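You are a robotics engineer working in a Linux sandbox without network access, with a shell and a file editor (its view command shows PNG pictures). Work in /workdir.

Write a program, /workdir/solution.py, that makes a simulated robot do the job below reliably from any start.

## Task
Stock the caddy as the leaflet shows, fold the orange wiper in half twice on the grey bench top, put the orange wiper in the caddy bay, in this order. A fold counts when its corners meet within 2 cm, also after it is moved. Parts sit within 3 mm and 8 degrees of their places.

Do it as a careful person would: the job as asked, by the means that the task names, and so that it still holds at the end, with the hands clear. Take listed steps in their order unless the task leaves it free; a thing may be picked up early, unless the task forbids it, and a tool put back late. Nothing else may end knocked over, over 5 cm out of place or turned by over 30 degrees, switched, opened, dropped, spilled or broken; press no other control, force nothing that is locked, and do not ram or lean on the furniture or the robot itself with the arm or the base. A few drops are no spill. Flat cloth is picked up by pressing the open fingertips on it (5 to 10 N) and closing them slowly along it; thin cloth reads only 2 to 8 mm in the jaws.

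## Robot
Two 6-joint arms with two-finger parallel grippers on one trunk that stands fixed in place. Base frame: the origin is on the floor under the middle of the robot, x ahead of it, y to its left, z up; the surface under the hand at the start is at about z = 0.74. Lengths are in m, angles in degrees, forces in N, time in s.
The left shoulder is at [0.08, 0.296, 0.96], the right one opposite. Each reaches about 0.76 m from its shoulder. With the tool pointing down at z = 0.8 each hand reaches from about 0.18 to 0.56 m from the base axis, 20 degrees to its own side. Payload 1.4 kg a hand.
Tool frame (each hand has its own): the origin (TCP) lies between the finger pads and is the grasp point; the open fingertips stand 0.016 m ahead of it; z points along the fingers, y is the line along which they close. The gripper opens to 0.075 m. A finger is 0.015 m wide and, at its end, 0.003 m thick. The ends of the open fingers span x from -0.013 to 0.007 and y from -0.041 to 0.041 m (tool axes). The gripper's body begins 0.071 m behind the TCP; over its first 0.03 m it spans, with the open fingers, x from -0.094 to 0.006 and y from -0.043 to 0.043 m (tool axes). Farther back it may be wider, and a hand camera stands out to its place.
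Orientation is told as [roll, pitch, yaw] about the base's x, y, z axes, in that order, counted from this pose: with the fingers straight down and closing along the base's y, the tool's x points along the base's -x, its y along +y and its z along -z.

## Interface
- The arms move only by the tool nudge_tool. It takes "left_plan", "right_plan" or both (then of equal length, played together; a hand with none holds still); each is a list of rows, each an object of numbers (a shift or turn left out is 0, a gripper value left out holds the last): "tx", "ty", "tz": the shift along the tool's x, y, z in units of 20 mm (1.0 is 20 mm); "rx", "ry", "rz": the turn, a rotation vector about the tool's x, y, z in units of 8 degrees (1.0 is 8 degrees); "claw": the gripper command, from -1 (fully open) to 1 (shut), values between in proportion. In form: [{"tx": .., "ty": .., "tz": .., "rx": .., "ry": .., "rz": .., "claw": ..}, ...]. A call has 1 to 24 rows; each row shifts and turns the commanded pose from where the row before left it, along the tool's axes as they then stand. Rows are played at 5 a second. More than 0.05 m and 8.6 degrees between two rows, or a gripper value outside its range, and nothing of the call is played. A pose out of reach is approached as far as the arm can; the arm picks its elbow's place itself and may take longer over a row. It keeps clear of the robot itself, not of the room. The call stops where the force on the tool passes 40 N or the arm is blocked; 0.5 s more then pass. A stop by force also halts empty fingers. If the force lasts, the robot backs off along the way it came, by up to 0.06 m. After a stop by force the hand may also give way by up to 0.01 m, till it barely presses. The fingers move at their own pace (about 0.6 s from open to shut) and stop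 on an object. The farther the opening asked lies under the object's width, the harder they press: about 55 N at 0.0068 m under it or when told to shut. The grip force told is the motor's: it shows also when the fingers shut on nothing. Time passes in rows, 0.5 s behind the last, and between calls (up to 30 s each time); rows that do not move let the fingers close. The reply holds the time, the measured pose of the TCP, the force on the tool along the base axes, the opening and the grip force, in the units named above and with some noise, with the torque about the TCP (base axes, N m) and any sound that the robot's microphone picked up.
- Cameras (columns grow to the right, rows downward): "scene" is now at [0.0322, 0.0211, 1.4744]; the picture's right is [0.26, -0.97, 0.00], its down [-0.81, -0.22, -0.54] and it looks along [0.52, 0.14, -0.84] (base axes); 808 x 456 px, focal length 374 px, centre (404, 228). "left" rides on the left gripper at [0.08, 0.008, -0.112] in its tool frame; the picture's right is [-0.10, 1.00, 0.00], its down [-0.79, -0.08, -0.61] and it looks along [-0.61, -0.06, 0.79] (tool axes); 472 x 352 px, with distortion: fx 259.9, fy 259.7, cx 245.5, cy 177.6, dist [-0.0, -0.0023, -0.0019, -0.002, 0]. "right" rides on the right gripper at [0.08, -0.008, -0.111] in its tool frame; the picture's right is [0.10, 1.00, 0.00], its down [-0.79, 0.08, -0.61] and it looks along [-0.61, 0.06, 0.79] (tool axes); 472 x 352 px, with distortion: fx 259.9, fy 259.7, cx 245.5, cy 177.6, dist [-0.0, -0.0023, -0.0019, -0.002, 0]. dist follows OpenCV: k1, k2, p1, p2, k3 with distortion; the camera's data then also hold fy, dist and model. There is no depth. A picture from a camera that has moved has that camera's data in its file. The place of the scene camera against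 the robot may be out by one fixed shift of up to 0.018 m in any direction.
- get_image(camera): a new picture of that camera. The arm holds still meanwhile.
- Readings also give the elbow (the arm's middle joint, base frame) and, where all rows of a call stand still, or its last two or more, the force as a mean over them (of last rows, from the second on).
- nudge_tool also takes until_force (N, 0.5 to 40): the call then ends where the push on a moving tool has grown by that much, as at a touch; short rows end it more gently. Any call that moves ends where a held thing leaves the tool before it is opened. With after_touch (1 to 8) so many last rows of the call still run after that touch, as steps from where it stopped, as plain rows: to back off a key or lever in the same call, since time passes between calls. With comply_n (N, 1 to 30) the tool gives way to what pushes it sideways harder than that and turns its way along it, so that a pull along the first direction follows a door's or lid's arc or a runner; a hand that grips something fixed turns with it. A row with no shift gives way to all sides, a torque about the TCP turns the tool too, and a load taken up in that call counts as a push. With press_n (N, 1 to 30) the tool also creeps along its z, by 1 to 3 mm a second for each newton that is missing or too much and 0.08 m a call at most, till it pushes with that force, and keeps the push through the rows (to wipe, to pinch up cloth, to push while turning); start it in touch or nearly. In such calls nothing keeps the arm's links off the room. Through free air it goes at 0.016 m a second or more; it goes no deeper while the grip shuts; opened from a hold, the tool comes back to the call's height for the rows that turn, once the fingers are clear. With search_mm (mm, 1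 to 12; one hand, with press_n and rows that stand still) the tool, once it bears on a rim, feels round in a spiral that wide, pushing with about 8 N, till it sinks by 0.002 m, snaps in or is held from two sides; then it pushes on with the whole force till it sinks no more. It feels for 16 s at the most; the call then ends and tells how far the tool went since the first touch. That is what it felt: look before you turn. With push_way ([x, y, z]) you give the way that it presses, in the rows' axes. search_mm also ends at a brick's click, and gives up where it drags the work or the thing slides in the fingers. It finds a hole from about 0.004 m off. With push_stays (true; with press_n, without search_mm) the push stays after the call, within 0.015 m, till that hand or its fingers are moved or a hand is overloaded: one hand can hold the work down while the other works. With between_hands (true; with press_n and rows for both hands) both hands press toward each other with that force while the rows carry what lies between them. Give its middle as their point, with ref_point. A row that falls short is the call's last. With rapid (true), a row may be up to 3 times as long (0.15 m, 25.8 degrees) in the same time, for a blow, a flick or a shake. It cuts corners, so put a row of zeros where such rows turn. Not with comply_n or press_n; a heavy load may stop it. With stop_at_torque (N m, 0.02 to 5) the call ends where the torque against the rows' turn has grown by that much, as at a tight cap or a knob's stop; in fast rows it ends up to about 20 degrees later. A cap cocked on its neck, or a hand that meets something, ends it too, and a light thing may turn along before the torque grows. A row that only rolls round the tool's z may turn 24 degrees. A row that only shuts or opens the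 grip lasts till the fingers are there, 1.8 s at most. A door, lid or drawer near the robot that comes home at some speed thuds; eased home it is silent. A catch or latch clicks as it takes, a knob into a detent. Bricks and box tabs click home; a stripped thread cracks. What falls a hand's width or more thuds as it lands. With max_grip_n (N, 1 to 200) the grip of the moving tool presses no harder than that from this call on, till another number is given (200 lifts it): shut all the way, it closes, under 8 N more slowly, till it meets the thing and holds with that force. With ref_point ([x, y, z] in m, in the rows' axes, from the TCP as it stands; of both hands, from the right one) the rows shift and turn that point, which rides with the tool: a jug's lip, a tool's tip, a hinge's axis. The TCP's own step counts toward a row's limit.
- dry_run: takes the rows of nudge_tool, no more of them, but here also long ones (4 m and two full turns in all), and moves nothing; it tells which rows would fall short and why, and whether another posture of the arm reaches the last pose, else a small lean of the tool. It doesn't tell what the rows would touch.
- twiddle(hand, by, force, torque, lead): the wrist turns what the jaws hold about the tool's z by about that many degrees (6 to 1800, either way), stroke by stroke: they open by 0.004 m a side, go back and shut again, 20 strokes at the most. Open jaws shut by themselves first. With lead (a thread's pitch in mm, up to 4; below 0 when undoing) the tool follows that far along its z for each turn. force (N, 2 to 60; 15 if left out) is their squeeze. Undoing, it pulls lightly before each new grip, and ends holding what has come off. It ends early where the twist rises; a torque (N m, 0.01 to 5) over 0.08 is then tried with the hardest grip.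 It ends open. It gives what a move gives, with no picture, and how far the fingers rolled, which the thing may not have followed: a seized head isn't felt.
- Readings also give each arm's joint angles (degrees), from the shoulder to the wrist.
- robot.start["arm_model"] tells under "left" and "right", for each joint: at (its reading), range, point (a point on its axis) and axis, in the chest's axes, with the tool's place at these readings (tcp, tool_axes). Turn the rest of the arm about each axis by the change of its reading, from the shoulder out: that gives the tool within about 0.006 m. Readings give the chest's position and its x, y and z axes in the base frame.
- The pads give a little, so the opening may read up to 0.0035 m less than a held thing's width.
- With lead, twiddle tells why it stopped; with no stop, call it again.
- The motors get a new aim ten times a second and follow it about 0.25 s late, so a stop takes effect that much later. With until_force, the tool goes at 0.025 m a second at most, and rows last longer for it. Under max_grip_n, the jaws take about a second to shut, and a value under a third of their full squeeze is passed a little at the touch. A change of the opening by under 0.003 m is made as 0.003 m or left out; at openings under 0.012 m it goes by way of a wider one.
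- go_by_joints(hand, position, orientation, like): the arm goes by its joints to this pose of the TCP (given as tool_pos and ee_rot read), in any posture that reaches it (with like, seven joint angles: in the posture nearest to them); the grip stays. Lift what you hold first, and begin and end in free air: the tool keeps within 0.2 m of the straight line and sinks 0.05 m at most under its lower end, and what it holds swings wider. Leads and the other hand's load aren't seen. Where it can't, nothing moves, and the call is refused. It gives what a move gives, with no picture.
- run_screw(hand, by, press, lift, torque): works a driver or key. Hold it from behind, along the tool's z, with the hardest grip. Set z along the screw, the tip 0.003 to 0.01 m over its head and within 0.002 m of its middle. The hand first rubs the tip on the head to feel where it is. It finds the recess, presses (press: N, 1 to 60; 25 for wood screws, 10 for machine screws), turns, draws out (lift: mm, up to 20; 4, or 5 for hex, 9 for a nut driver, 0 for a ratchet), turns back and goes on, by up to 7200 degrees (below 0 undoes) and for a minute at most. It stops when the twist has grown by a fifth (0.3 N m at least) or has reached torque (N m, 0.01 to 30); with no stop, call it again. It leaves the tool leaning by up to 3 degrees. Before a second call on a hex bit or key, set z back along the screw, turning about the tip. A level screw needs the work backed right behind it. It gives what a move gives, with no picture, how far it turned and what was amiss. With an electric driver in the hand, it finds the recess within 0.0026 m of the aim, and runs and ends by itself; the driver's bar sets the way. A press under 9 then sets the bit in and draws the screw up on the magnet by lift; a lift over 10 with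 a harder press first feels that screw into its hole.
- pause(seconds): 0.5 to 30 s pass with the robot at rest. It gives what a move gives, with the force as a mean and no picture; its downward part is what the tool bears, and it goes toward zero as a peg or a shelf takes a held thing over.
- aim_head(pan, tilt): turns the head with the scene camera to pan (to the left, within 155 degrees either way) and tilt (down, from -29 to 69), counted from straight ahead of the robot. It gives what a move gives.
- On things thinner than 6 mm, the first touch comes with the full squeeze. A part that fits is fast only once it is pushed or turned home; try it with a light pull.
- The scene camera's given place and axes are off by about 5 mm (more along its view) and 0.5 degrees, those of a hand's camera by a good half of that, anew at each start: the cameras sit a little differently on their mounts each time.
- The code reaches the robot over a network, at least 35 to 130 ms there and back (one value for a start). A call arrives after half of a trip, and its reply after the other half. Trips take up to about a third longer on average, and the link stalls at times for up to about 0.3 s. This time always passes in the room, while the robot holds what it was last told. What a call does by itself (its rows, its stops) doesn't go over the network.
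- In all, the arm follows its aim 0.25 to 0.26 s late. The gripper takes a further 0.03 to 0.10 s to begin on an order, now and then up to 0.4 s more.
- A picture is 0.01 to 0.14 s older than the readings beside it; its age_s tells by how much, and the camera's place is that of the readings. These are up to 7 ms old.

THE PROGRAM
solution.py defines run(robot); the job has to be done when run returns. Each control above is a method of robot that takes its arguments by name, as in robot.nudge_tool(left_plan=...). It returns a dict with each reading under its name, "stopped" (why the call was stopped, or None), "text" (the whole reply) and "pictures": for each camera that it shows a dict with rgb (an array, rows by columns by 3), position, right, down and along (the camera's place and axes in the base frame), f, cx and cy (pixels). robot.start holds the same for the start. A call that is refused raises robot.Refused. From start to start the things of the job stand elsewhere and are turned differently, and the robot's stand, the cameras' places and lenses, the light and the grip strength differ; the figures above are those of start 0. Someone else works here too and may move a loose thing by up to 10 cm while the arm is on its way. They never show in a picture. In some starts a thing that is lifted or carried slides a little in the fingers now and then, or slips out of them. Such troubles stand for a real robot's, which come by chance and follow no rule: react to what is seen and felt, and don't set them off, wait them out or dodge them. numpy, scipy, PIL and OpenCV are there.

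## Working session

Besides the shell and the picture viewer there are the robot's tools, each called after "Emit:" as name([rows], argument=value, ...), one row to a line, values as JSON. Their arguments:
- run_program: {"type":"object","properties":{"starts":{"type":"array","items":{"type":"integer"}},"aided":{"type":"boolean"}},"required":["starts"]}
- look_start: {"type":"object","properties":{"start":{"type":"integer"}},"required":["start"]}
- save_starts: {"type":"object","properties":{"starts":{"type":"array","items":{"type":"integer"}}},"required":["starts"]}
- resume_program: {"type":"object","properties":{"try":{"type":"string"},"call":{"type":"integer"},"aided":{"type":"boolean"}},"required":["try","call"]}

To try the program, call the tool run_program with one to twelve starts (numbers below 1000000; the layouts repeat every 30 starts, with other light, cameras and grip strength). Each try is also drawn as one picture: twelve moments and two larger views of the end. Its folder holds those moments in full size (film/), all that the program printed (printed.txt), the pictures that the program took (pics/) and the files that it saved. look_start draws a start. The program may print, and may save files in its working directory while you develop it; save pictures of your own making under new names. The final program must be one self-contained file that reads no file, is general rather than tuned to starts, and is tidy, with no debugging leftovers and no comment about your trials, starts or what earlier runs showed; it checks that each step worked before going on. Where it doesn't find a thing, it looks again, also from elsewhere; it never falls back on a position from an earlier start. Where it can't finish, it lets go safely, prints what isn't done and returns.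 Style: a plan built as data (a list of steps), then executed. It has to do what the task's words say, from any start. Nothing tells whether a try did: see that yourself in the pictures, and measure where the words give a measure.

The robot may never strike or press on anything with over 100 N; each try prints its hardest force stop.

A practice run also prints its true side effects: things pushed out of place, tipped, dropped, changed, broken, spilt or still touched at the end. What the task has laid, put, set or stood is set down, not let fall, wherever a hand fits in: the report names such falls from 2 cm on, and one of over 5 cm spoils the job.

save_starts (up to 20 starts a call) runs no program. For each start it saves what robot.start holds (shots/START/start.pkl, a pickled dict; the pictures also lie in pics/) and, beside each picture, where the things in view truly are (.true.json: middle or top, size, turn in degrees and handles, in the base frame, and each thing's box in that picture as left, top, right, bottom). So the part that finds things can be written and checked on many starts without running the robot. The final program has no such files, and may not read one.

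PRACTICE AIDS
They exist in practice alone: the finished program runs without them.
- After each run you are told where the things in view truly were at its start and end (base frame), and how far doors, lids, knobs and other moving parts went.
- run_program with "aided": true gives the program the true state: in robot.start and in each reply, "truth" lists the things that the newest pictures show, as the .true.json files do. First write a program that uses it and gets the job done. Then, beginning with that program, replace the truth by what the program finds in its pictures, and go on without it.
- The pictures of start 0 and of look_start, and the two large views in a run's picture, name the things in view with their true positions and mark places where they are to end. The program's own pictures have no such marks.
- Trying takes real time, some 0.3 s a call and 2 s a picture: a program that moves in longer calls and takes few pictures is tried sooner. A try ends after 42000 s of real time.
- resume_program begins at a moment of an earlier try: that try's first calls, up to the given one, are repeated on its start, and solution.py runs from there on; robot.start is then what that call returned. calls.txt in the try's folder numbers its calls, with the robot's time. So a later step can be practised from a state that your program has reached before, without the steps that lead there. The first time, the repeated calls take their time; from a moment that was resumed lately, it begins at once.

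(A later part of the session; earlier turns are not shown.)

View /workdir/view/v.png

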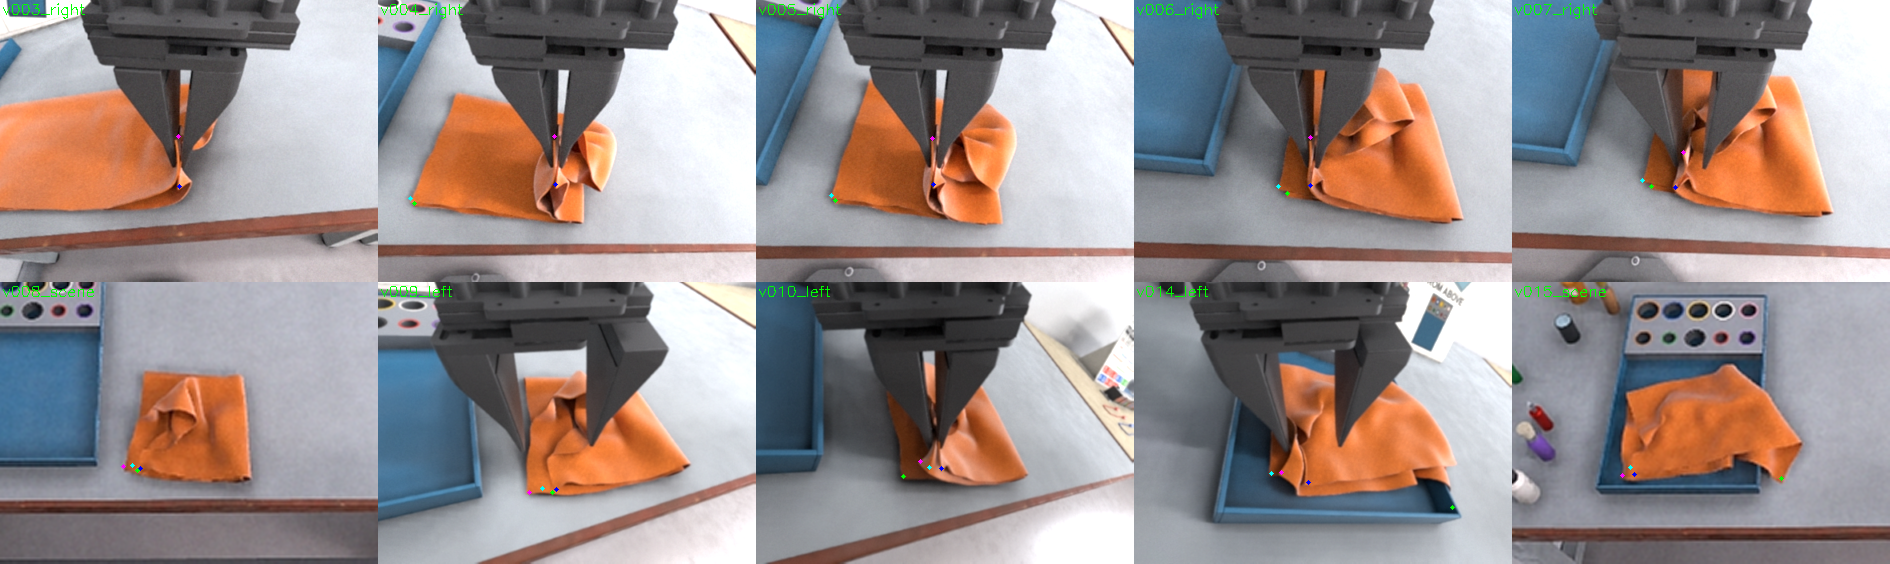

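```bash
cd /workdir/dev; sed -i 's/END_GAP, SHORT, OUTWARD, STOW_GAP = 0.018, 0.019/END_GAP, SHORT, OUTWARD, STOW_GAP = 0.045, 0.023/' src/66_folding.py
cat > e2.py <<'EOF'
LEAN,DEPTH=20,0.020
DIAG_WAY=[(0.165,0.215),(0.165,0.17),(0.145,0.14),(0.115,0.11),(0.085,0.08),(0.055,0.05),(0.025,0.024),(0,0.008)]
def stow_corner(rig,room,o):
    edge=side_edge(o,'left'); d=unit(edge.along+edge.inward); c=edge.corners['left']
    pinch=Pinch(at_height(c+(DEPTH-0.008)*d,BENCH_Z),np.cross(UP,d),2*DEPTH+0.024,0.008*d,d,weight=5.0)
    hold=Hold(pinch,heading_of(d),LEAN)
    hover_over(rig,room,{'left':hold},0.04)
    seen=sight_corner(rig,'left',edge)
    hold=close_on(rig,{'left':hold.moved(pose_of(seen.middle-edge.middle))})['left']; ST('closed')
    corner=at_height(carry(room.caddy,BAY_MIDDLE+[-HALF_SIDE/2,HALF_SIDE/2,0]),BAY_Z); h=heading_of(room.caddy[:3,0])-45
    track=corner+(np.array(DIAG_WAY)+[DEPTH-0.008,0])@[level(h),UP]
    carry_wiper(rig,room,{'left':track[0]},{'left':tool_axes(h,LEAN-25)})
    rig.look('scene'); rig.look('left'); ST('hang')
    lead_wiper(rig,room,{'left':track[1:]},{'left':tool_axes(h,LEAN)},step=0.02)
    touch_down(rig,{'left':at_tip(at_height(track[-1],BAY_Z),tool_axes(h,LEAN))},{'left':3.0})
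    open_along(rig,0*UP,3.0,0.056,['left']); rig.look('left')
def run(robot):
    what,ids,params=ARGS; globals().update(params)
    rig,caddy=dev_setup(robot,False); rig.look('scene'); room=dev_room(caddy,rig.arms)
    o=survey(rig,'start'); _D.ids=ids; ST("strip")
    for step in what:
        {'f':fold_second,'s':stow_wiper,'c':stow_corner}[step](rig,room,o); park(rig,room); o=survey(rig,step); ST(step)
EOF
cat > D.sh <<'EOF'
#!/bin/bash
# digest of the newest run(s)
cd /workdir/runs; for d in $(ls -d [0-9]*_* | sort -n | tail -${1:-1}); do echo "== $d $(ls $d/v*.pkl | wc -l) views"; grep -E "ST |\] closed \[|Error|Trouble|PLIES" $d/log.txt | sed -E 's/^\[[0-9]+s (c[0-9]+) t[0-9.]+\]/\1/' | cut -c1-150; done
EOF
chmod +x D.sh; ./B.sh e2.py '("fc",[1,2,3,0],{})' 0
```

```text
(no output)
```

Emit:
resume_program(try="145_start0", call=142, aided=true)

```text
start 0: the program ran to its end; ended at 322 s after 46 calls; force stops 1, the hardest at 40 N; side effects: none; picture: runs/151_start0/film.png
truly, at the start (base frame, m): spirit bottle middle [0.304, 0.44, 0.778], turned 89.0 degrees; grease pot middle [0.709, 0.355, 0.764], turned -65.0 degrees; polish bottle middle [0.298, 0.344, 0.774], turned 88.0 degrees; swab tube middle [0.407, 0.429, 0.78], turned 78.0 degrees; brass brush middle [0.587, 0.288, 0.781], turned -69.0 degrees; go gauge middle [0.465, 0.403, 0.773], turned -94.0 degrees; loupe middle [0.537, 0.34, 0.761], turned -34.0 degrees; no-go gauge middle [0.393, 0.343, 0.773], turned -64.0 degrees; bristle brush middle [0.352, 0.333, 0.781], turned -68.0 degrees; orange wiper middle [0.424, -0.151, 0.764], its own corners [[0.425, -0.152, 0.741], [0.429, -0.251, 0.747], [0.478, -0.137, 0.753], [0.371, -0.069, 0.741]], 18% lying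 open; grey bench top top [0.598, -0.06, 0.74], turned -90.0 degrees; caddy bay top [0.398, 0.155, 0.744], turned -90.0 degrees; care caddy middle [0.448, 0.155, 0.752], turned -90.0 degrees
truly, at the end (base frame, m): oil bottle middle [0.612, 0.344, 0.784], turned -157.0 degrees; spirit bottle middle [0.304, 0.44, 0.778], turned 89.0 degrees; grease pot middle [0.709, 0.355, 0.764], turned -65.0 degrees; polish bottle middle [0.298, 0.344, 0.774], turned 88.0 degrees; swab tube middle [0.407, 0.429, 0.78], turned 78.0 degrees; brass brush middle [0.587, 0.288, 0.781], turned -69.0 degrees; go gauge middle [0.465, 0.403, 0.773], turned -94.0 degrees; loupe middle [0.537, 0.34, 0.761], turned -34.0 degrees; no-go gauge middle [0.393, 0.343, 0.773], turned -64.0 degrees; bristle brush middle [0.352, 0.333, 0.781], turned -68.0 degrees; orange wiper middle [0.392, 0.055, 0.76], its own corners [[0.365, 0.029, 0.753], [0.297, -0.043, 0.744], [0.344, 0.057, 0.781], [0.334, 0.205, 0.745]], 36% lying open; grey bench top top [0.598, -0.06, 0.74], turned -90.0 degrees; caddy bay top [0.398, 0.155, 0.744], turned -90.0 degrees
```

```bash
cd /workdir/dev; ./D.sh; python3 full.py 5 0.8 151_start0:3,6,8,9,10,11,12,13,14,15
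```

```text
== 151_start0 16 views
c2 ST strip L (3,3,0) R (6,5,0)
c11 closed [0.0022]
c18 ST down (2,5,0) (20,-37,33) (6,-27,7) all 56
c20 ST open (3,5,3) (5,-38,23) (4,-27,4) all 47
c23 ST f (3,5,0) (18,-30,33) (4,-27,2) all 50
c32 closed [0.0077]
c32 ST closed (1,2,17) (18,-33,48) (15,-29,14) all 61
c35 ST hang (43,72,20) (168,110,248) (76,64,8) all 319
c41 ST down (49,102,38) (49,240,43) (69,72,9) all 249
c46 ST c (47,100,37) (37,248,1) (68,72,9) all 251
```

View /workdir/view/v.png

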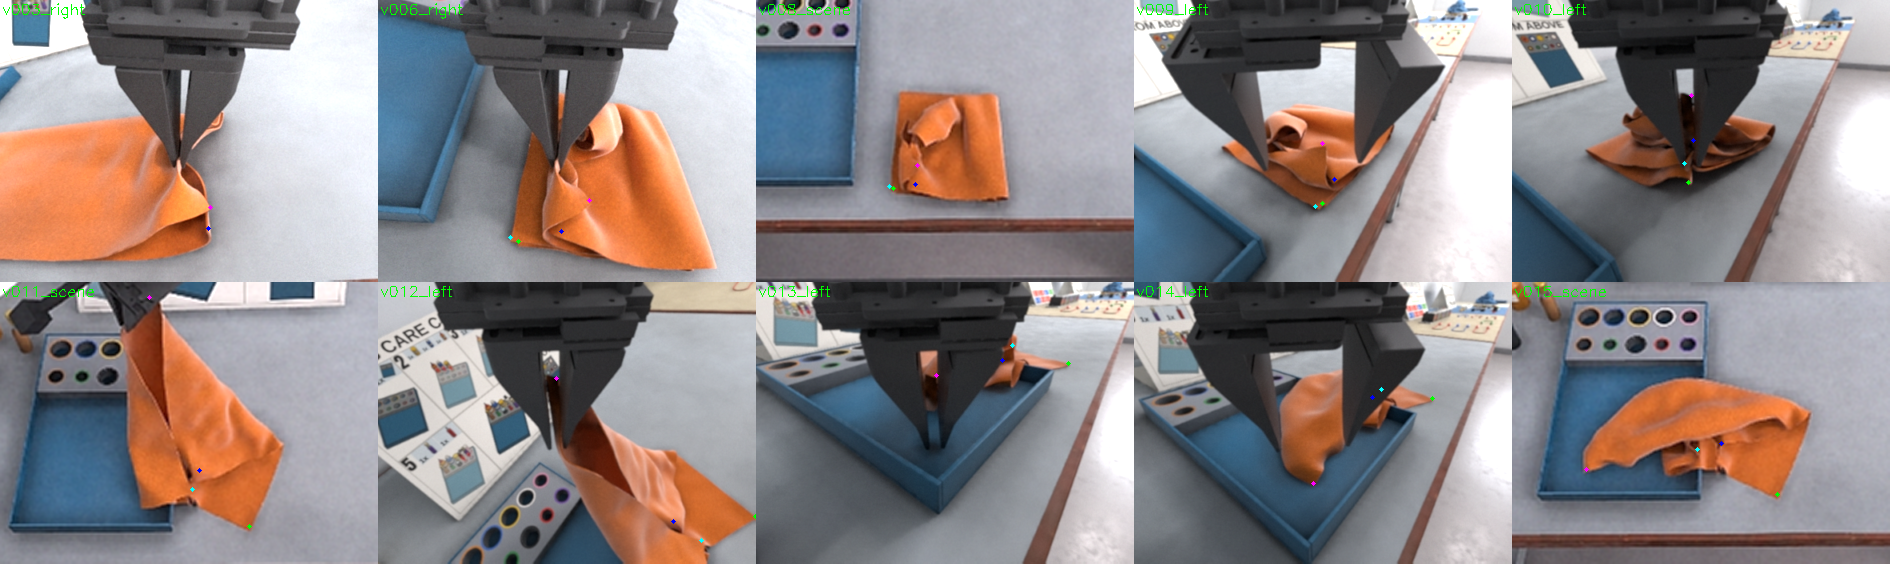

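```bash
cd /workdir/runs; grep -n "force" 151_start0/moves.txt | grep -v "None \[" | cut -c1-260 | head -3; for f in 134_start4 137_start0; do echo "=== $f"; awk '/^def fold_second/{p=1} p{print} p&&/^$/{exit}' $f/solution.py | grep -v "#dbg" | cut -c1-200; done; for d in $(ls -d 1[2-4][0-9]_* | sort -n); do x=$(grep -h -E "# fold2.* all" $d/log.txt 2>/dev/null | sed -E 's/.* all ([0-9.]+).*/\1/' | awk '{printf "%d ",$1*1000}'); [ -n "$x" ] && echo -n "$d: $x| "; done
```

```text
29:c42 t316.4 left at [0.3276 0.2135 0.7607] off [-1.9 -6.   1.5] [ 0.5  -0.3   0.02  0.16 -1.12  0.84] F [-1.53 -0.91  9.07] open 0.049 {} stopped in row 7 (left hand): the force on the tool passed its limit at 40 N (the readings are from after the stop); the
=== 134_start4
def fold_second(rig, room, outline):
    """Hang the doubled cloth from its near edge, lay its lower half out, and bring the held edge back onto the lower one."""
    near = Hem.near(outline)
    place = Hem.running(working_corner(room) + [0.025, -0.02, 0], -90, near.length)
    holds, offsets = take_hem(rig, room, near, hem_holds(room, near, partial(edge_gathers, plies=2)))
    offsets = {hand: np.r_[offset[0], SHORT] for hand, offset in offsets.items()}
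    axes = hang_and_lay(rig, room, near, holds, offsets, place, LAYING)
    for stations, within in zip(RETURNING, (0.045, 0.02, None)):
        tracks = tracks_over(place, offsets, stations)
        lead_wiper(rig, room, tracks, axes, stiffness=hinged(place.along), step=0.02, rest=2)
        if within:
            seen = sight_edge(rig, place, within, 0.03)
            place = Hem.running(seen.corners["right"], heading_of(seen.along), -near.length)
            place = Hem(dict(zip(SIDE, reversed(place.corners.values()))))
    rig.settle({hand: at_tip(track[-1], rig.arms[hand].pose[:3, :3]) for hand, track in tracks.items()}, within=0.003, tries=1)
    open_along(rig, -place.inward, 0.0)

=== 137_start0
def fold_second(rig, room, outline):
    """Take the corners at the doubled cloth's right end and bring them over onto those at its left end."""
    end, goal = Hem.near(outline, -90), Hem.near(outline, 90)
    holds = choose_holds(room, {"right": edge_gathers(end, "left", 2, END_GAP)[:1]}, rig.arms["left"].balls)
    hover_over(rig, room, holds, 0.04)
    seen = sight_corner(rig, "right", end, "left")
    hold = close_on(rig, {"right": holds["right"].moved(pose_of(seen.middle - end.middle))})["right"]
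    reach = (hold.pinch.at(0) - seen.corners["left"]) @ end.along
    for stations in FLIPPING:
        track = goal.corners["right"] - reach * goal.along + (np.array(stations) + [SHORT, 0]) @ [goal.inward, UP]
        lead_wiper(rig, room, {"right": track}, {"right": hold.axes}, stiffness=hinged(goal.along), step=0.02, rest=2)
        if stations is not FLIPPING[-1]:
            goal = sight_corner(rig, "right", goal, "right", 0.025, 0.03)
    rig.settle({"right": at_tip(track[-1], rig.arms["right"].pose[:3, :3])}, within=0.003, tries=1)
    open_along(rig, -goal.inward, 0.0, hands=["right"])

120_start10: 24 | 120_start2: 38 | 120_start22: 59 | 120_start4: 40 | 120_start6: 44 | 124_start4: 298 | 127_start4: 46 | 128_start4: 82 | 130_start4: 300 | 131_start4: 236 | 132_start4: 83 | 134_start4: 45 | 135_start4: 25 | 137_start0: 39 18 | 137_start22: 23 | 137_start7: 25 | 138_start22: 296 | 139_start22: 71 | 140_start22: 32 | 143_start1: 29 | 143_start5: 45 | 145_start0: 33 | 147_start0: 58 | 147_start1: 39 | 147_start10: 37 | 147_start15: 32 | 147_start2: 37 | 147_start22: 199 | 147_start25: 29 | 147_start4: 36 | 147_start6: 29 | 147_start7: 69 | 
```

```bash
cd /workdir/dev; grep -n " 320.[34] s" ../runs/145_start0/calls.txt; python3 - <<'PY'
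s=open('src/62_handling.py').read()
s=s.replace("""self.pinch.rise / np.clip(opening + 0.003, 0.016, self.pinch.opening)""","""self.pinch.rise / np.clip(opening + 0.003, max(self.pinch.rise / MOST_ROLL, 0.016), max(self.pinch.opening, self.pinch.rise / MOST_ROLL))""")
s=s.replace("SHUT = 0.0\n","SHUT = 0.0\nMOST_ROLL = 0.54\n")
open('src/62_handling.py','w').write(s)
PY
cat > regrip.py <<'EOF'
GV={'old':dict(roll=0.54,rise=0.0086,weight=4.5,depth=0.038),'cap':dict(roll=0.2,rise=0.0086,weight=6.0,depth=0.038),
    'low':dict(roll=0.24,rise=0.0055,weight=7.0,depth=0.038),'deep':dict(roll=0.2,rise=0.0086,weight=6.0,depth=0.048),'short':dict(roll=0.24,rise=0.0086,weight=6.0,depth=0.030)}
def regrip(rig,room,o,gv,rv,gap=0.018,bay=False):
    global MOST_ROLL
    g=GV[gv]; MOST_ROLL=g['roll']; GATHER_DEPTH[4]=g['depth']
    try:
        edge=side_edge(o,'left')
        pinch=replace(gather(edge.corners['left']+gap*edge.along,edge.inward,edge.along,4),rise=g['rise'],weight=g['weight'])
        pinch.place[2]=BENCH_Z+g['rise']*0.43
        holds=choose_holds(room,{'left':[pinch]},rig.arms['right'].balls); hover_over(rig,room,holds,0.04)
        seen=sight_corner(rig,'left',edge); dbg_stack(seen)
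        got=pinch_up(rig,{'left':holds['left'].moved(pose_of(seen.middle-edge.middle))})
    finally: MOST_ROLL=0.54
    ST('closed'); axes=holds['left'].axes; here=tips(rig)['left']
    lead_wiper(rig,room,{'left':[here+0.03*UP+0.01*edge.inward]},{'left':rolled(axes,20)},rest=2) if got else None
    rig.look('left'); c=W('_'); miss=int((c[:,2]<tips(rig)['left'][2]-0.03).sum()) if got else 4; dbg('ST CATCH',gv,'missed',miss,np.round(1e3*(c[_D.ids,2]-tips(rig)['left'][2])))
    if miss:
        if got: lead_wiper(rig,room,{'left':[at_height(here,BENCH_Z+0.014)]},{'left':rolled(axes,35)})
        slip_off(rig,'left',0.035); return False
    gap=(got['left'].pinch.at(0)-seen.corners['left'])@edge.along
    corner=at_height(carry(room.caddy,BAY_MIDDLE+[-HALF_SIDE/2,HALF_SIDE/2,0]),BAY_Z) if bay else working_corner(room)+[0.02,-0.025,-0.002]
    place=Hem.running(corner,heading_of(room.caddy[:3,0]),HALF_SIDE,mirrored=True)
    roll={'slip':35,'drag':15,'flat':55,'rub':35}[rv]
    upright=turn_about_z(heading_of(place.along)-heading_of(edge.along))[:3,:3]@axes
    track=place.corners['left']+gap*place.along+(np.array(INTO_BAY)+[g['depth']-0.038,0,0])@[place.inward,UP,place.along]
    carry_wiper(rig,room,{'left':track[0]},{'left':rolled(upright,20)},stiffness=hinged(place.along))
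    rig.look('scene'); ST('hang')
    lead_wiper(rig,room,{'left':track[1:]},{'left':rolled(upright,roll)},stiffness=hinged(place.along),step=0.02)
    if rv=='drag':
        touch_down(rig,{'left':at_tip(at_height(track[-1],corner[2]+0.005),rig.arms['left'].pose[:3,:3])},{'left':3.0}); open_along(rig,-place.inward,3.0,0.046,['left'])
    else: slip_off(rig,'left',{'slip':0.035,'flat':0.016,'rub':0.010}[rv])
    return True
def dbg_stack(edge):
    c=W('_'); dbg_save('stack',view=_D.n-1,all=c[_D.ids],corner=edge.corners['left'],ways=np.array([edge.along,edge.inward]))
EOF
cat > e2.py <<'EOF'
def run(robot):
    what,ids,params=ARGS; globals().update(params)
    rig,caddy=dev_setup(robot,False); rig.look('scene'); room=dev_room(caddy,rig.arms)
    o=survey(rig,'start'); _D.ids=ids; ST("start")
    for step in what:
        fold_second(rig,room,o) if step=='f' else regrip(rig,room,o,*step)
        park(rig,room,['left' if step!='f' else 'right']); o=survey(rig,'x'); ST(f'{step} -> {_D.n-1}')
EOF
./B.sh e2.py '([("cap","slip"),("cap","drag"),("low","flat"),("short","rub")],[1,2,3,0],{})' 0 regrip.py
```

```text
190:190 320.4 s nudge_tool
```

Emit:
resume_program(try="145_start0", call=190, aided=true)

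```text
start 0: the program ran to its end; ended at 426 s after 80 calls; force stops 0; side effects: none; picture: runs/152_start0/film.png
truly, at the start (base frame, m): spirit bottle middle [0.304, 0.44, 0.778], turned 89.0 degrees; grease pot middle [0.709, 0.355, 0.764], turned -65.0 degrees; polish bottle middle [0.298, 0.344, 0.774], turned 88.0 degrees; swab tube middle [0.407, 0.429, 0.78], turned 78.0 degrees; brass brush middle [0.587, 0.288, 0.781], turned -69.0 degrees; go gauge middle [0.465, 0.403, 0.773], turned -94.0 degrees; loupe middle [0.537, 0.34, 0.761], turned -34.0 degrees; no-go gauge middle [0.393, 0.343, 0.773], turned -64.0 degrees; bristle brush middle [0.352, 0.333, 0.781], turned -68.0 degrees; orange wiper middle [0.424, -0.151, 0.764], its own corners [[0.425, -0.152, 0.741], [0.429, -0.251, 0.747], [0.478, -0.137, 0.753], [0.371, -0.069, 0.741]], 18% lying open; grey bench top top [0.598, -0.06, 0.74], turned -90.0 degrees; caddy bay top [0.398, 0.155, 0.744], turned -90.0 degrees; care caddy middle [0.448, 0.155, 0.752], turned -90.0 degrees
truly, at the end (base frame, m): oil bottle middle [0.612, 0.344, 0.784], turned -157.0 degrees; spirit bottle middle [0.304, 0.44, 0.778], turned 89.0 degrees; grease pot middle [0.709, 0.355, 0.764], turned -65.0 degrees; polish bottle middle [0.298, 0.344, 0.774], turned 88.0 degrees; swab tube middle [0.407, 0.429, 0.78], turned 78.0 degrees; brass brush middle [0.587, 0.288, 0.781], turned -69.0 degrees; go gauge middle [0.465, 0.403, 0.773], turned -94.0 degrees; loupe middle [0.537, 0.34, 0.761], turned -34.0 degrees; no-go gauge middle [0.393, 0.343, 0.773], turned -64.0 degrees; bristle brush middle [0.352, 0.333, 0.781], turned -68.0 degrees; orange wiper middle [0.355, -0.105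, 0.749], its own corners [[0.31, -0.028, 0.759], [0.296, -0.035, 0.744], [0.304, -0.023, 0.743], [0.295, -0.031, 0.753]], 23% lying open; grey bench top top [0.598, -0.06, 0.74], turned -90.0 degrees; caddy bay top [0.398, 0.155, 0.744], turned -90.0 degrees
```

```bash
cd /workdir/dev; ./D.sh; python3 full.py 7 0.6 152_start0:$(seq -s, 2 29)
```

```text
== 152_start0 27 views
c2 ST start (4,6,0) (-2,-6,3) (1,-4,5) all 14
c12 closed [0.003]
c12 ST closed (5,-19,36) (2,-20,39) (4,-20,43) all 48
c14 ST CATCH cap missed 1 [-61.   6.   9.  13.]
c16 ST down (8,-16,18) (5,-15,21) (7,-14,25) all 29
c18 ST open (12,-13,20) (13,-11,24) (-1,-13,24) all 29
c21 ST ('cap', 'slip') -> 7 (6,6,2) (-2,4,3) (-1,0,8) all 11
c31 closed [0.0032]
c31 ST closed (8,-25,19) (-5,-19,34) (-8,-30,37) all 48
c33 ST CATCH cap missed 1 [-45.   0.  15.  19.]
c35 ST down (9,-21,6) (-4,-9,17) (-7,-20,26) all 34
c37 ST open (13,-12,22) (-2,-7,29) (-2,-8,30) all 31
c40 ST ('cap', 'drag') -> 13 (0,4,2) (-10,4,4) (-5,3,6) all 11
c51 closed [0.0037]
c51 ST closed (4,2,10) (-4,6,21) (-2,0,22) all 22
c53 ST CATCH low missed 0 [ 6. 15. 26. 28.]
c55 ST hang (5,5,8) (-3,14,18) (0,9,21) all 23
c57 ST down (5,6,7) (-3,15,15) (0,12,19) all 22
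c59 ST open (7,6,13) (-4,7,20) (0,5,22) all 23
c62 ST ('low', 'flat') -> 20 (7,16,2) (-2,15,5) (9,16,7) all 20
c71 closed [0.0032]
c71 ST closed (11,-10,25) (4,-2,30) (10,-7,42) all 44
c73 ST CATCH short missed 1 [-47.   2.   6.  19.]
c75 ST down (13,-13,11) (5,-4,12) (13,-5,26) all 29
c77 ST open (10,-7,19) (2,-4,21) (13,-3,28) all 31
c80 ST ('short', 'rub') -> 26 (8,12,-1) (-1,4,9) (14,7,15) all 22
```

View /workdir/view/v.png

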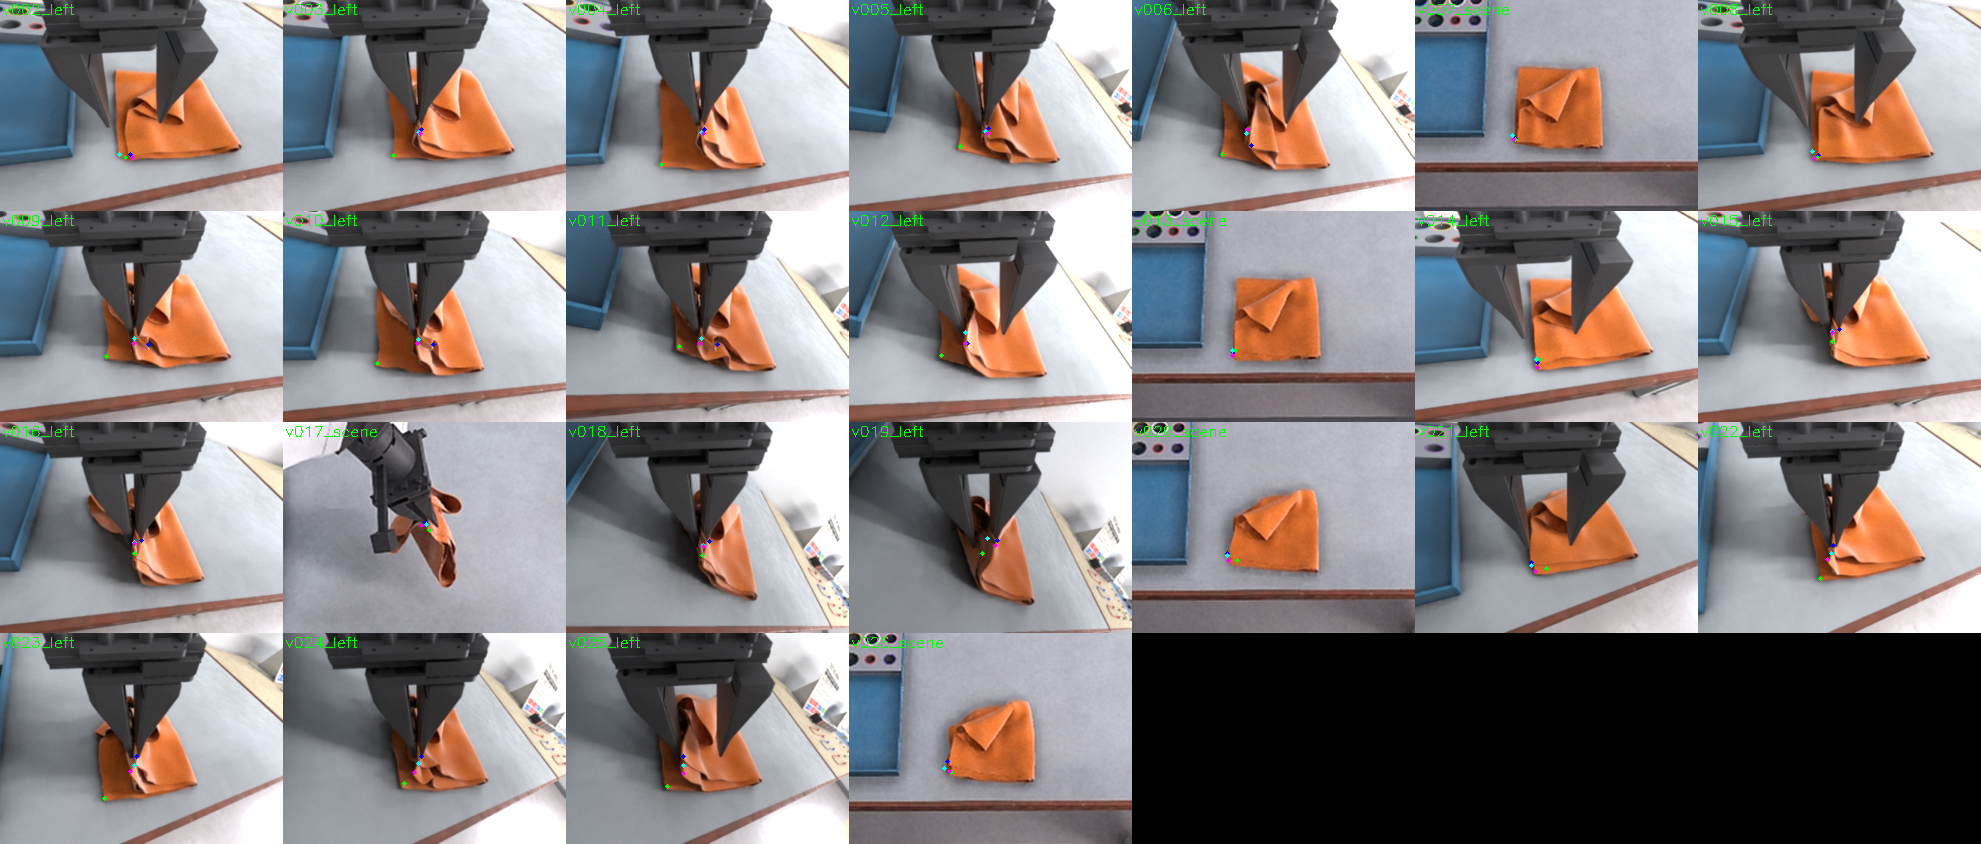

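```bash
cd /workdir/dev; cat > vs.py <<'EOF'
import sys,glob,re,pickle,subprocess
# vs.py cols scale pattern offsets RUNGLOB... : views at the log lines that match (offsets from the last view then)
cols,S,pat,offs=sys.argv[1:5]; args=[]
for R in sys.argv[5:]:
    for d in sorted(glob.glob(f'../runs/{R}')):
        calls=[pickle.load(open(f,'rb'))['calls'] for f in sorted(glob.glob(d+'/v*.pkl'))]; ns=[]
        for l in open(d+'/log.txt'):
            if re.search(pat,l):
                c=int(re.match(r'\[\d+s c(\d+)',l)[1]); n=max(i for i,x in enumerate(calls) if x<=c); ns+=[str(n+int(o)) for o in offs.split(',')]
        if ns: args.append(d.split('/')[-1]+'/:'+','.join(ns))
print(args); subprocess.run(['python3','full.py',cols,S]+args)
EOF
sed -i "s#glob.glob(f'../runs/{R}\*/v\*.pkl')#glob.glob(f'../runs/{R}v*.pkl' if R.endswith('/') else f'../runs/{R}/v*.pkl')#" full.py
python3 vs.py 6 0.66 'RESULT fold2' -9,-7,-5,-3,-1,0 147_start1 147_start10 147_start15 147_start2 147_start25 147_start4
```

```text
['147_start1/:44,46,48,50,52,53', '147_start10/:72,74,76,78,80,81', '147_start15/:33,35,37,39,41,42', '147_start2/:44,46,48,50,52,53', '147_start25/:54,56,58,60,62,63', '147_start4/:71,73,75,77,79,80']
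```

View /workdir/view/v.png

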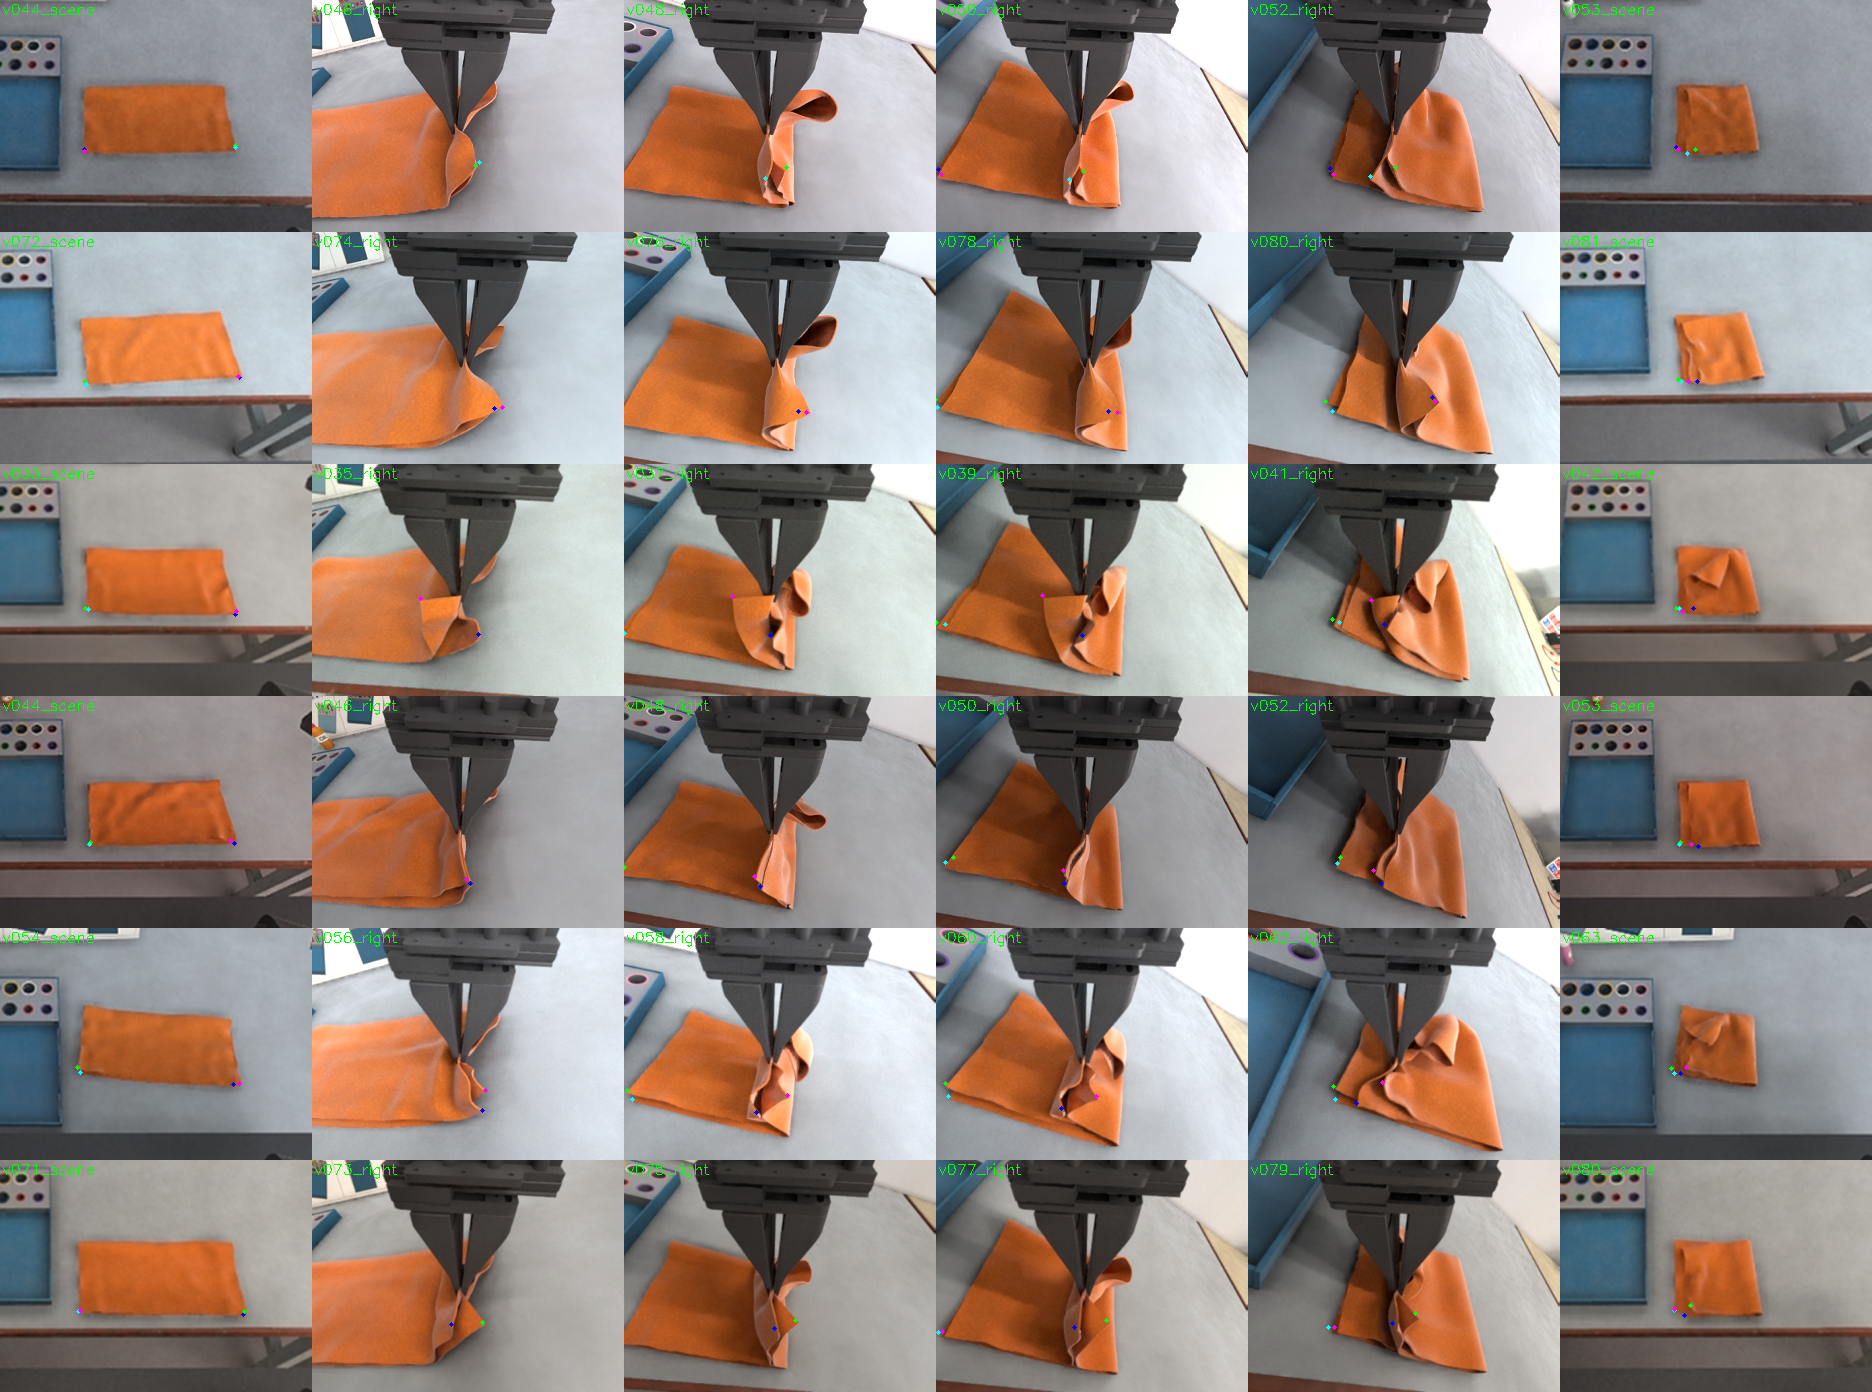

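```bash
cd /workdir/dev; cat >> regrip.py <<'EOF'
def flip(rig,room,o,gap=0.045,depth=0.036,short=0.023,rolls=(15,30,45),yaws=(0,0,0),leans=(0,0,0),high=0.0,opening=0.016,back=False):
    GATHER_DEPTH[2]=depth; goal=side_edge(o,'left'); start=side_edge(o,'right'); short+=depth-0.036
    axes,gap=take_edge(rig,room,'right',start,gap,2); here=tips(rig)['right']; done=[]
    for (stations,_),roll,yaw,lean in zip(FLIPPING,rolls,yaws,leans):
        st=np.array(stations); st=st+[short,0]+high*np.c_[(st[:,0]>0.16)*1.0,st[:,1]/0.098*(st[:,0]>0.05)]
        track=goal.corners['left']+(gap-OUTWARD)*goal.along+st@[goal.inward,UP]
        ax=Rotation.from_rotvec(-lean*level(90),degrees=True).as_matrix()@turn_about_z(yaw)[:3,:3]@rolled(axes,roll)
        lead_wiper(rig,room,{'right':track},{'right':ax},stiffness=hinged(goal.along),step=0.02,rest=2); done+=list(track)
        if stations is not FLIPPING[-1][0]: goal=sight_corner(rig,'right',goal,0.03)
    rig.settle({'right':at_tip(track[-1],rig.arms['right'].pose[:3,:3])},within=0.003,tries=1)
    slip_off(rig,'right',opening)
def sweep(rig,room,o,z=0.013):
    edge=side_edge(o,'left'); P=lambda a,b,h:edge.corners['left']+a*edge.along+b*edge.inward+(h-0.002)*UP
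    axes=tool_axes(50,25); way=[P(0.035,0.095,z),P(0.06,0.07,z),P(0.085,0.05,z+0.008),P(0.11,0.03,z+0.016),P(0.15,0.0,z+0.012),P(0.165,-0.01,0.06)]
    travel(rig,room,{'right':at_tip(way[0]+0.04*UP,axes)},jaws={'right':0.02}); rig.look('right')
    for part in (way[:2],way[2:4],way[4:]):
        rig.move({'right':[at_tip(p,axes) for p in part]},step=0.015); rig.look('right')
EOF
cat > e2.py <<'EOF'
def run(robot):
    what,ids=ARGS
    rig,caddy=dev_setup(robot,False); rig.look('scene'); room=dev_room(caddy,rig.arms)
    o=survey(rig,'start'); _D.ids=ids; ST("start")
    for f,k in what:
        f(rig,room,o,**k)
        park(rig,room,['left' if f is regrip else 'right']); o=survey(rig,'x'); ST(f'{f.__name__} {k} -> {_D.n-1}')
EOF
./B.sh e2.py '([(sweep,{})],[1,2,3,0])' 0 regrip.py
```

```text
(no output)
```

Emit:
resume_program(try="145_start0", call=190, aided=true)

```text
start 0: the program ran to its end; ended at 334 s after 12 calls; force stops 0; side effects: none; picture: runs/153_start0/film.png
truly, at the start (base frame, m): spirit bottle middle [0.304, 0.44, 0.778], turned 89.0 degrees; grease pot middle [0.709, 0.355, 0.764], turned -65.0 degrees; polish bottle middle [0.298, 0.344, 0.774], turned 88.0 degrees; swab tube middle [0.407, 0.429, 0.78], turned 78.0 degrees; brass brush middle [0.587, 0.288, 0.781], turned -69.0 degrees; go gauge middle [0.465, 0.403, 0.773], turned -94.0 degrees; loupe middle [0.537, 0.34, 0.761], turned -34.0 degrees; no-go gauge middle [0.393, 0.343, 0.773], turned -64.0 degrees; bristle brush middle [0.352, 0.333, 0.781], turned -68.0 degrees; orange wiper middle [0.424, -0.151, 0.764], its own corners [[0.425, -0.152, 0.741], [0.429, -0.251, 0.747], [0.478, -0.137, 0.753], [0.371, -0.069, 0.741]], 18% lying open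; grey bench top top [0.598, -0.06, 0.74], turned -90.0 degrees; caddy bay top [0.398, 0.155, 0.744], turned -90.0 degrees; care caddy middle [0.448, 0.155, 0.752], turned -90.0 degrees
truly, at the end (base frame, m): oil bottle middle [0.612, 0.344, 0.784], turned -157.0 degrees; spirit bottle middle [0.304, 0.44, 0.778], turned 89.0 degrees; grease pot middle [0.709, 0.355, 0.764], turned -65.0 degrees; polish bottle middle [0.298, 0.344, 0.774], turned 88.0 degrees; swab tube middle [0.407, 0.429, 0.78], turned 78.0 degrees; brass brush middle [0.587, 0.288, 0.781], turned -69.0 degrees; go gauge middle [0.465, 0.403, 0.773], turned -94.0 degrees; loupe middle [0.537, 0.34, 0.761], turned -34.0 degrees; no-go gauge middle [0.393, 0.343, 0.773], turned -64.0 degrees; bristle brush middle [0.352, 0.333, 0.781], turned -68.0 degrees; orange wiper middle [0.35, -0.073, 0.746], its own corners [[0.288, -0.002, 0.747], [0.287, 0.003, 0.742], [0.291, 0.009, 0.742], [0.285, -0.003, 0.745]], 26% lying open; grey bench top top [0.598, -0.06, 0.74], turned -90.0 degrees; caddy bay top [0.398, 0.155, 0.744], turned -90.0 degrees
```

```bash
cd /workdir/dev; ./B.sh e2.py '([(flip,dict(gap=0.06,rolls=(25,45,65)))],[1,2,3,0])' 0 regrip.py
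```

```text
(no output)
```

Emit:
resume_program(try="145_start0", call=142, aided=true)

```text
start 0: the program ran to its end; ended at 283 s after 24 calls; force stops 0; side effects: none; picture: runs/154_start0/film.png
truly, at the start (base frame, m): spirit bottle middle [0.304, 0.44, 0.778], turned 89.0 degrees; grease pot middle [0.709, 0.355, 0.764], turned -65.0 degrees; polish bottle middle [0.298, 0.344, 0.774], turned 88.0 degrees; swab tube middle [0.407, 0.429, 0.78], turned 78.0 degrees; brass brush middle [0.587, 0.288, 0.781], turned -69.0 degrees; go gauge middle [0.465, 0.403, 0.773], turned -94.0 degrees; loupe middle [0.537, 0.34, 0.761], turned -34.0 degrees; no-go gauge middle [0.393, 0.343, 0.773], turned -64.0 degrees; bristle brush middle [0.352, 0.333, 0.781], turned -68.0 degrees; orange wiper middle [0.424, -0.151, 0.764], its own corners [[0.425, -0.152, 0.741], [0.429, -0.251, 0.747], [0.478, -0.137, 0.753], [0.371, -0.069, 0.741]], 18% lying open; grey bench top top [0.598, -0.06, 0.74], turned -90.0 degrees; caddy bay top [0.398, 0.155, 0.744], turned -90.0 degrees; care caddy middle [0.448, 0.155, 0.752], turned -90.0 degrees
truly, at the end (base frame, m): oil bottle middle [0.612, 0.344, 0.784], turned -157.0 degrees; spirit bottle middle [0.304, 0.44, 0.778], turned 89.0 degrees; grease pot middle [0.709, 0.355, 0.764], turned -65.0 degrees; polish bottle middle [0.298, 0.344, 0.774], turned 88.0 degrees; swab tube middle [0.407, 0.429, 0.78], turned 78.0 degrees; brass brush middle [0.587, 0.288, 0.781], turned -69.0 degrees; go gauge middle [0.465, 0.403, 0.773], turned -94.0 degrees; loupe middle [0.537, 0.34, 0.761], turned -34.0 degrees; no-go gauge middle [0.393, 0.343, 0.773], turned -64.0 degrees; bristle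 brush middle [0.352, 0.333, 0.781], turned -68.0 degrees; orange wiper middle [0.349, -0.072, 0.745], its own corners [[0.277, -0.016, 0.748], [0.287, 0.003, 0.744], [0.292, 0.01, 0.744], [0.28, -0.004, 0.742]], 27% lying open; grey bench top top [0.598, -0.06, 0.74], turned -90.0 degrees; caddy bay top [0.398, 0.155, 0.744], turned -90.0 degrees
```

```bash
cd /workdir/dev; ./B.sh e2.py '([(flip,dict(gap=0.03,rolls=(35,50,60),yaws=(30,25,0),leans=(15,10,0),high=0.012))],[1,2,3,0])' 0 regrip.py
```

```text
(no output)
```

Emit:
resume_program(try="145_start0", call=142, aided=true)

```text
start 0: the program ran to its end; ended at 284 s after 24 calls; force stops 0; side effects: none; picture: runs/155_start0/film.png
truly, at the start (base frame, m): spirit bottle middle [0.304, 0.44, 0.778], turned 89.0 degrees; grease pot middle [0.709, 0.355, 0.764], turned -65.0 degrees; polish bottle middle [0.298, 0.344, 0.774], turned 88.0 degrees; swab tube middle [0.407, 0.429, 0.78], turned 78.0 degrees; brass brush middle [0.587, 0.288, 0.781], turned -69.0 degrees; go gauge middle [0.465, 0.403, 0.773], turned -94.0 degrees; loupe middle [0.537, 0.34, 0.761], turned -34.0 degrees; no-go gauge middle [0.393, 0.343, 0.773], turned -64.0 degrees; bristle brush middle [0.352, 0.333, 0.781], turned -68.0 degrees; orange wiper middle [0.424, -0.151, 0.764], its own corners [[0.425, -0.152, 0.741], [0.429, -0.251, 0.747], [0.478, -0.137, 0.753], [0.371, -0.069, 0.741]], 18% lying open; grey bench top top [0.598, -0.06, 0.74], turned -90.0 degrees; caddy bay top [0.398, 0.155, 0.744], turned -90.0 degrees; care caddy middle [0.448, 0.155, 0.752], turned -90.0 degrees
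truly, at the end (base frame, m): oil bottle middle [0.612, 0.344, 0.784], turned -157.0 degrees; spirit bottle middle [0.304, 0.44, 0.778], turned 89.0 degrees; grease pot middle [0.709, 0.355, 0.764], turned -65.0 degrees; polish bottle middle [0.298, 0.344, 0.774], turned 88.0 degrees; swab tube middle [0.407, 0.429, 0.78], turned 78.0 degrees; brass brush middle [0.587, 0.288, 0.781], turned -69.0 degrees; go gauge middle [0.465, 0.403, 0.773], turned -94.0 degrees; loupe middle [0.537, 0.34, 0.761], turned -34.0 degrees; no-go gauge middle [0.393, 0.343, 0.773], turned -64.0 degrees; bristle brush middle [0.352, 0.333, 0.781], turned -68.0 degrees; orange wiper middle [0.349, -0.07, 0.745], its own corners [[0.276, -0.009, 0.744], [0.287, 0.003, 0.742], [0.293, 0.01, 0.742], [0.279, 0.0, 0.741]], 27% lying open; grey bench top top [0.598, -0.06, 0.74], turned -90.0 degrees; caddy bay top [0.398, 0.155, 0.744], turned -90.0 degrees
```

```bash
cd /workdir/dev; ./D.sh 3; python3 full.py 6 0.66 153_start0:1,2,3,4,5,6 154_start0:3,4,5,6,7,8 155_start0:3,4,5,6,7,8
```

```text
== 153_start0 7 views
c2 ST start (4,6,0) (-2,-6,3) (1,-4,5) all 14
c12 ST sweep {} -> 6 (4,6,0) (-2,-6,3) (1,-5,5) all 14
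== 154_start0 9 views
c2 ST start L (3,3,0) R (6,5,0)
c12 closed [0.0025]
c19 ST down (5,7,-1) (13,-21,34) (12,-20,36) all 46
c21 ST open (5,7,-1) (-5,-8,-1) (-9,-19,5) all 30
c24 ST flip {'gap': 0.06, 'rolls': (25, 45, 65)} -> 8 (5,7,0) (-7,-7,-2) (-10,-19,4) all 30
== 155_start0 9 views
c2 ST start L (3,3,0) R (6,5,0)
c12 closed [0.0025]
c19 ST down (5,6,-1) (7,-10,29) (1,-21,17) all 34
c21 ST open (5,6,-2) (-1,-8,18) (-2,-13,18) all 28
c24 ST flip {'gap': 0.03, 'rolls': (35, 50, 60), 'yaws': (30, 25, 0), 'leans': (15, 10, 0), 'high': 0.012} -> 8 (6,7,0) (-8,-3,-1) (-11,-12,2) all 26
```

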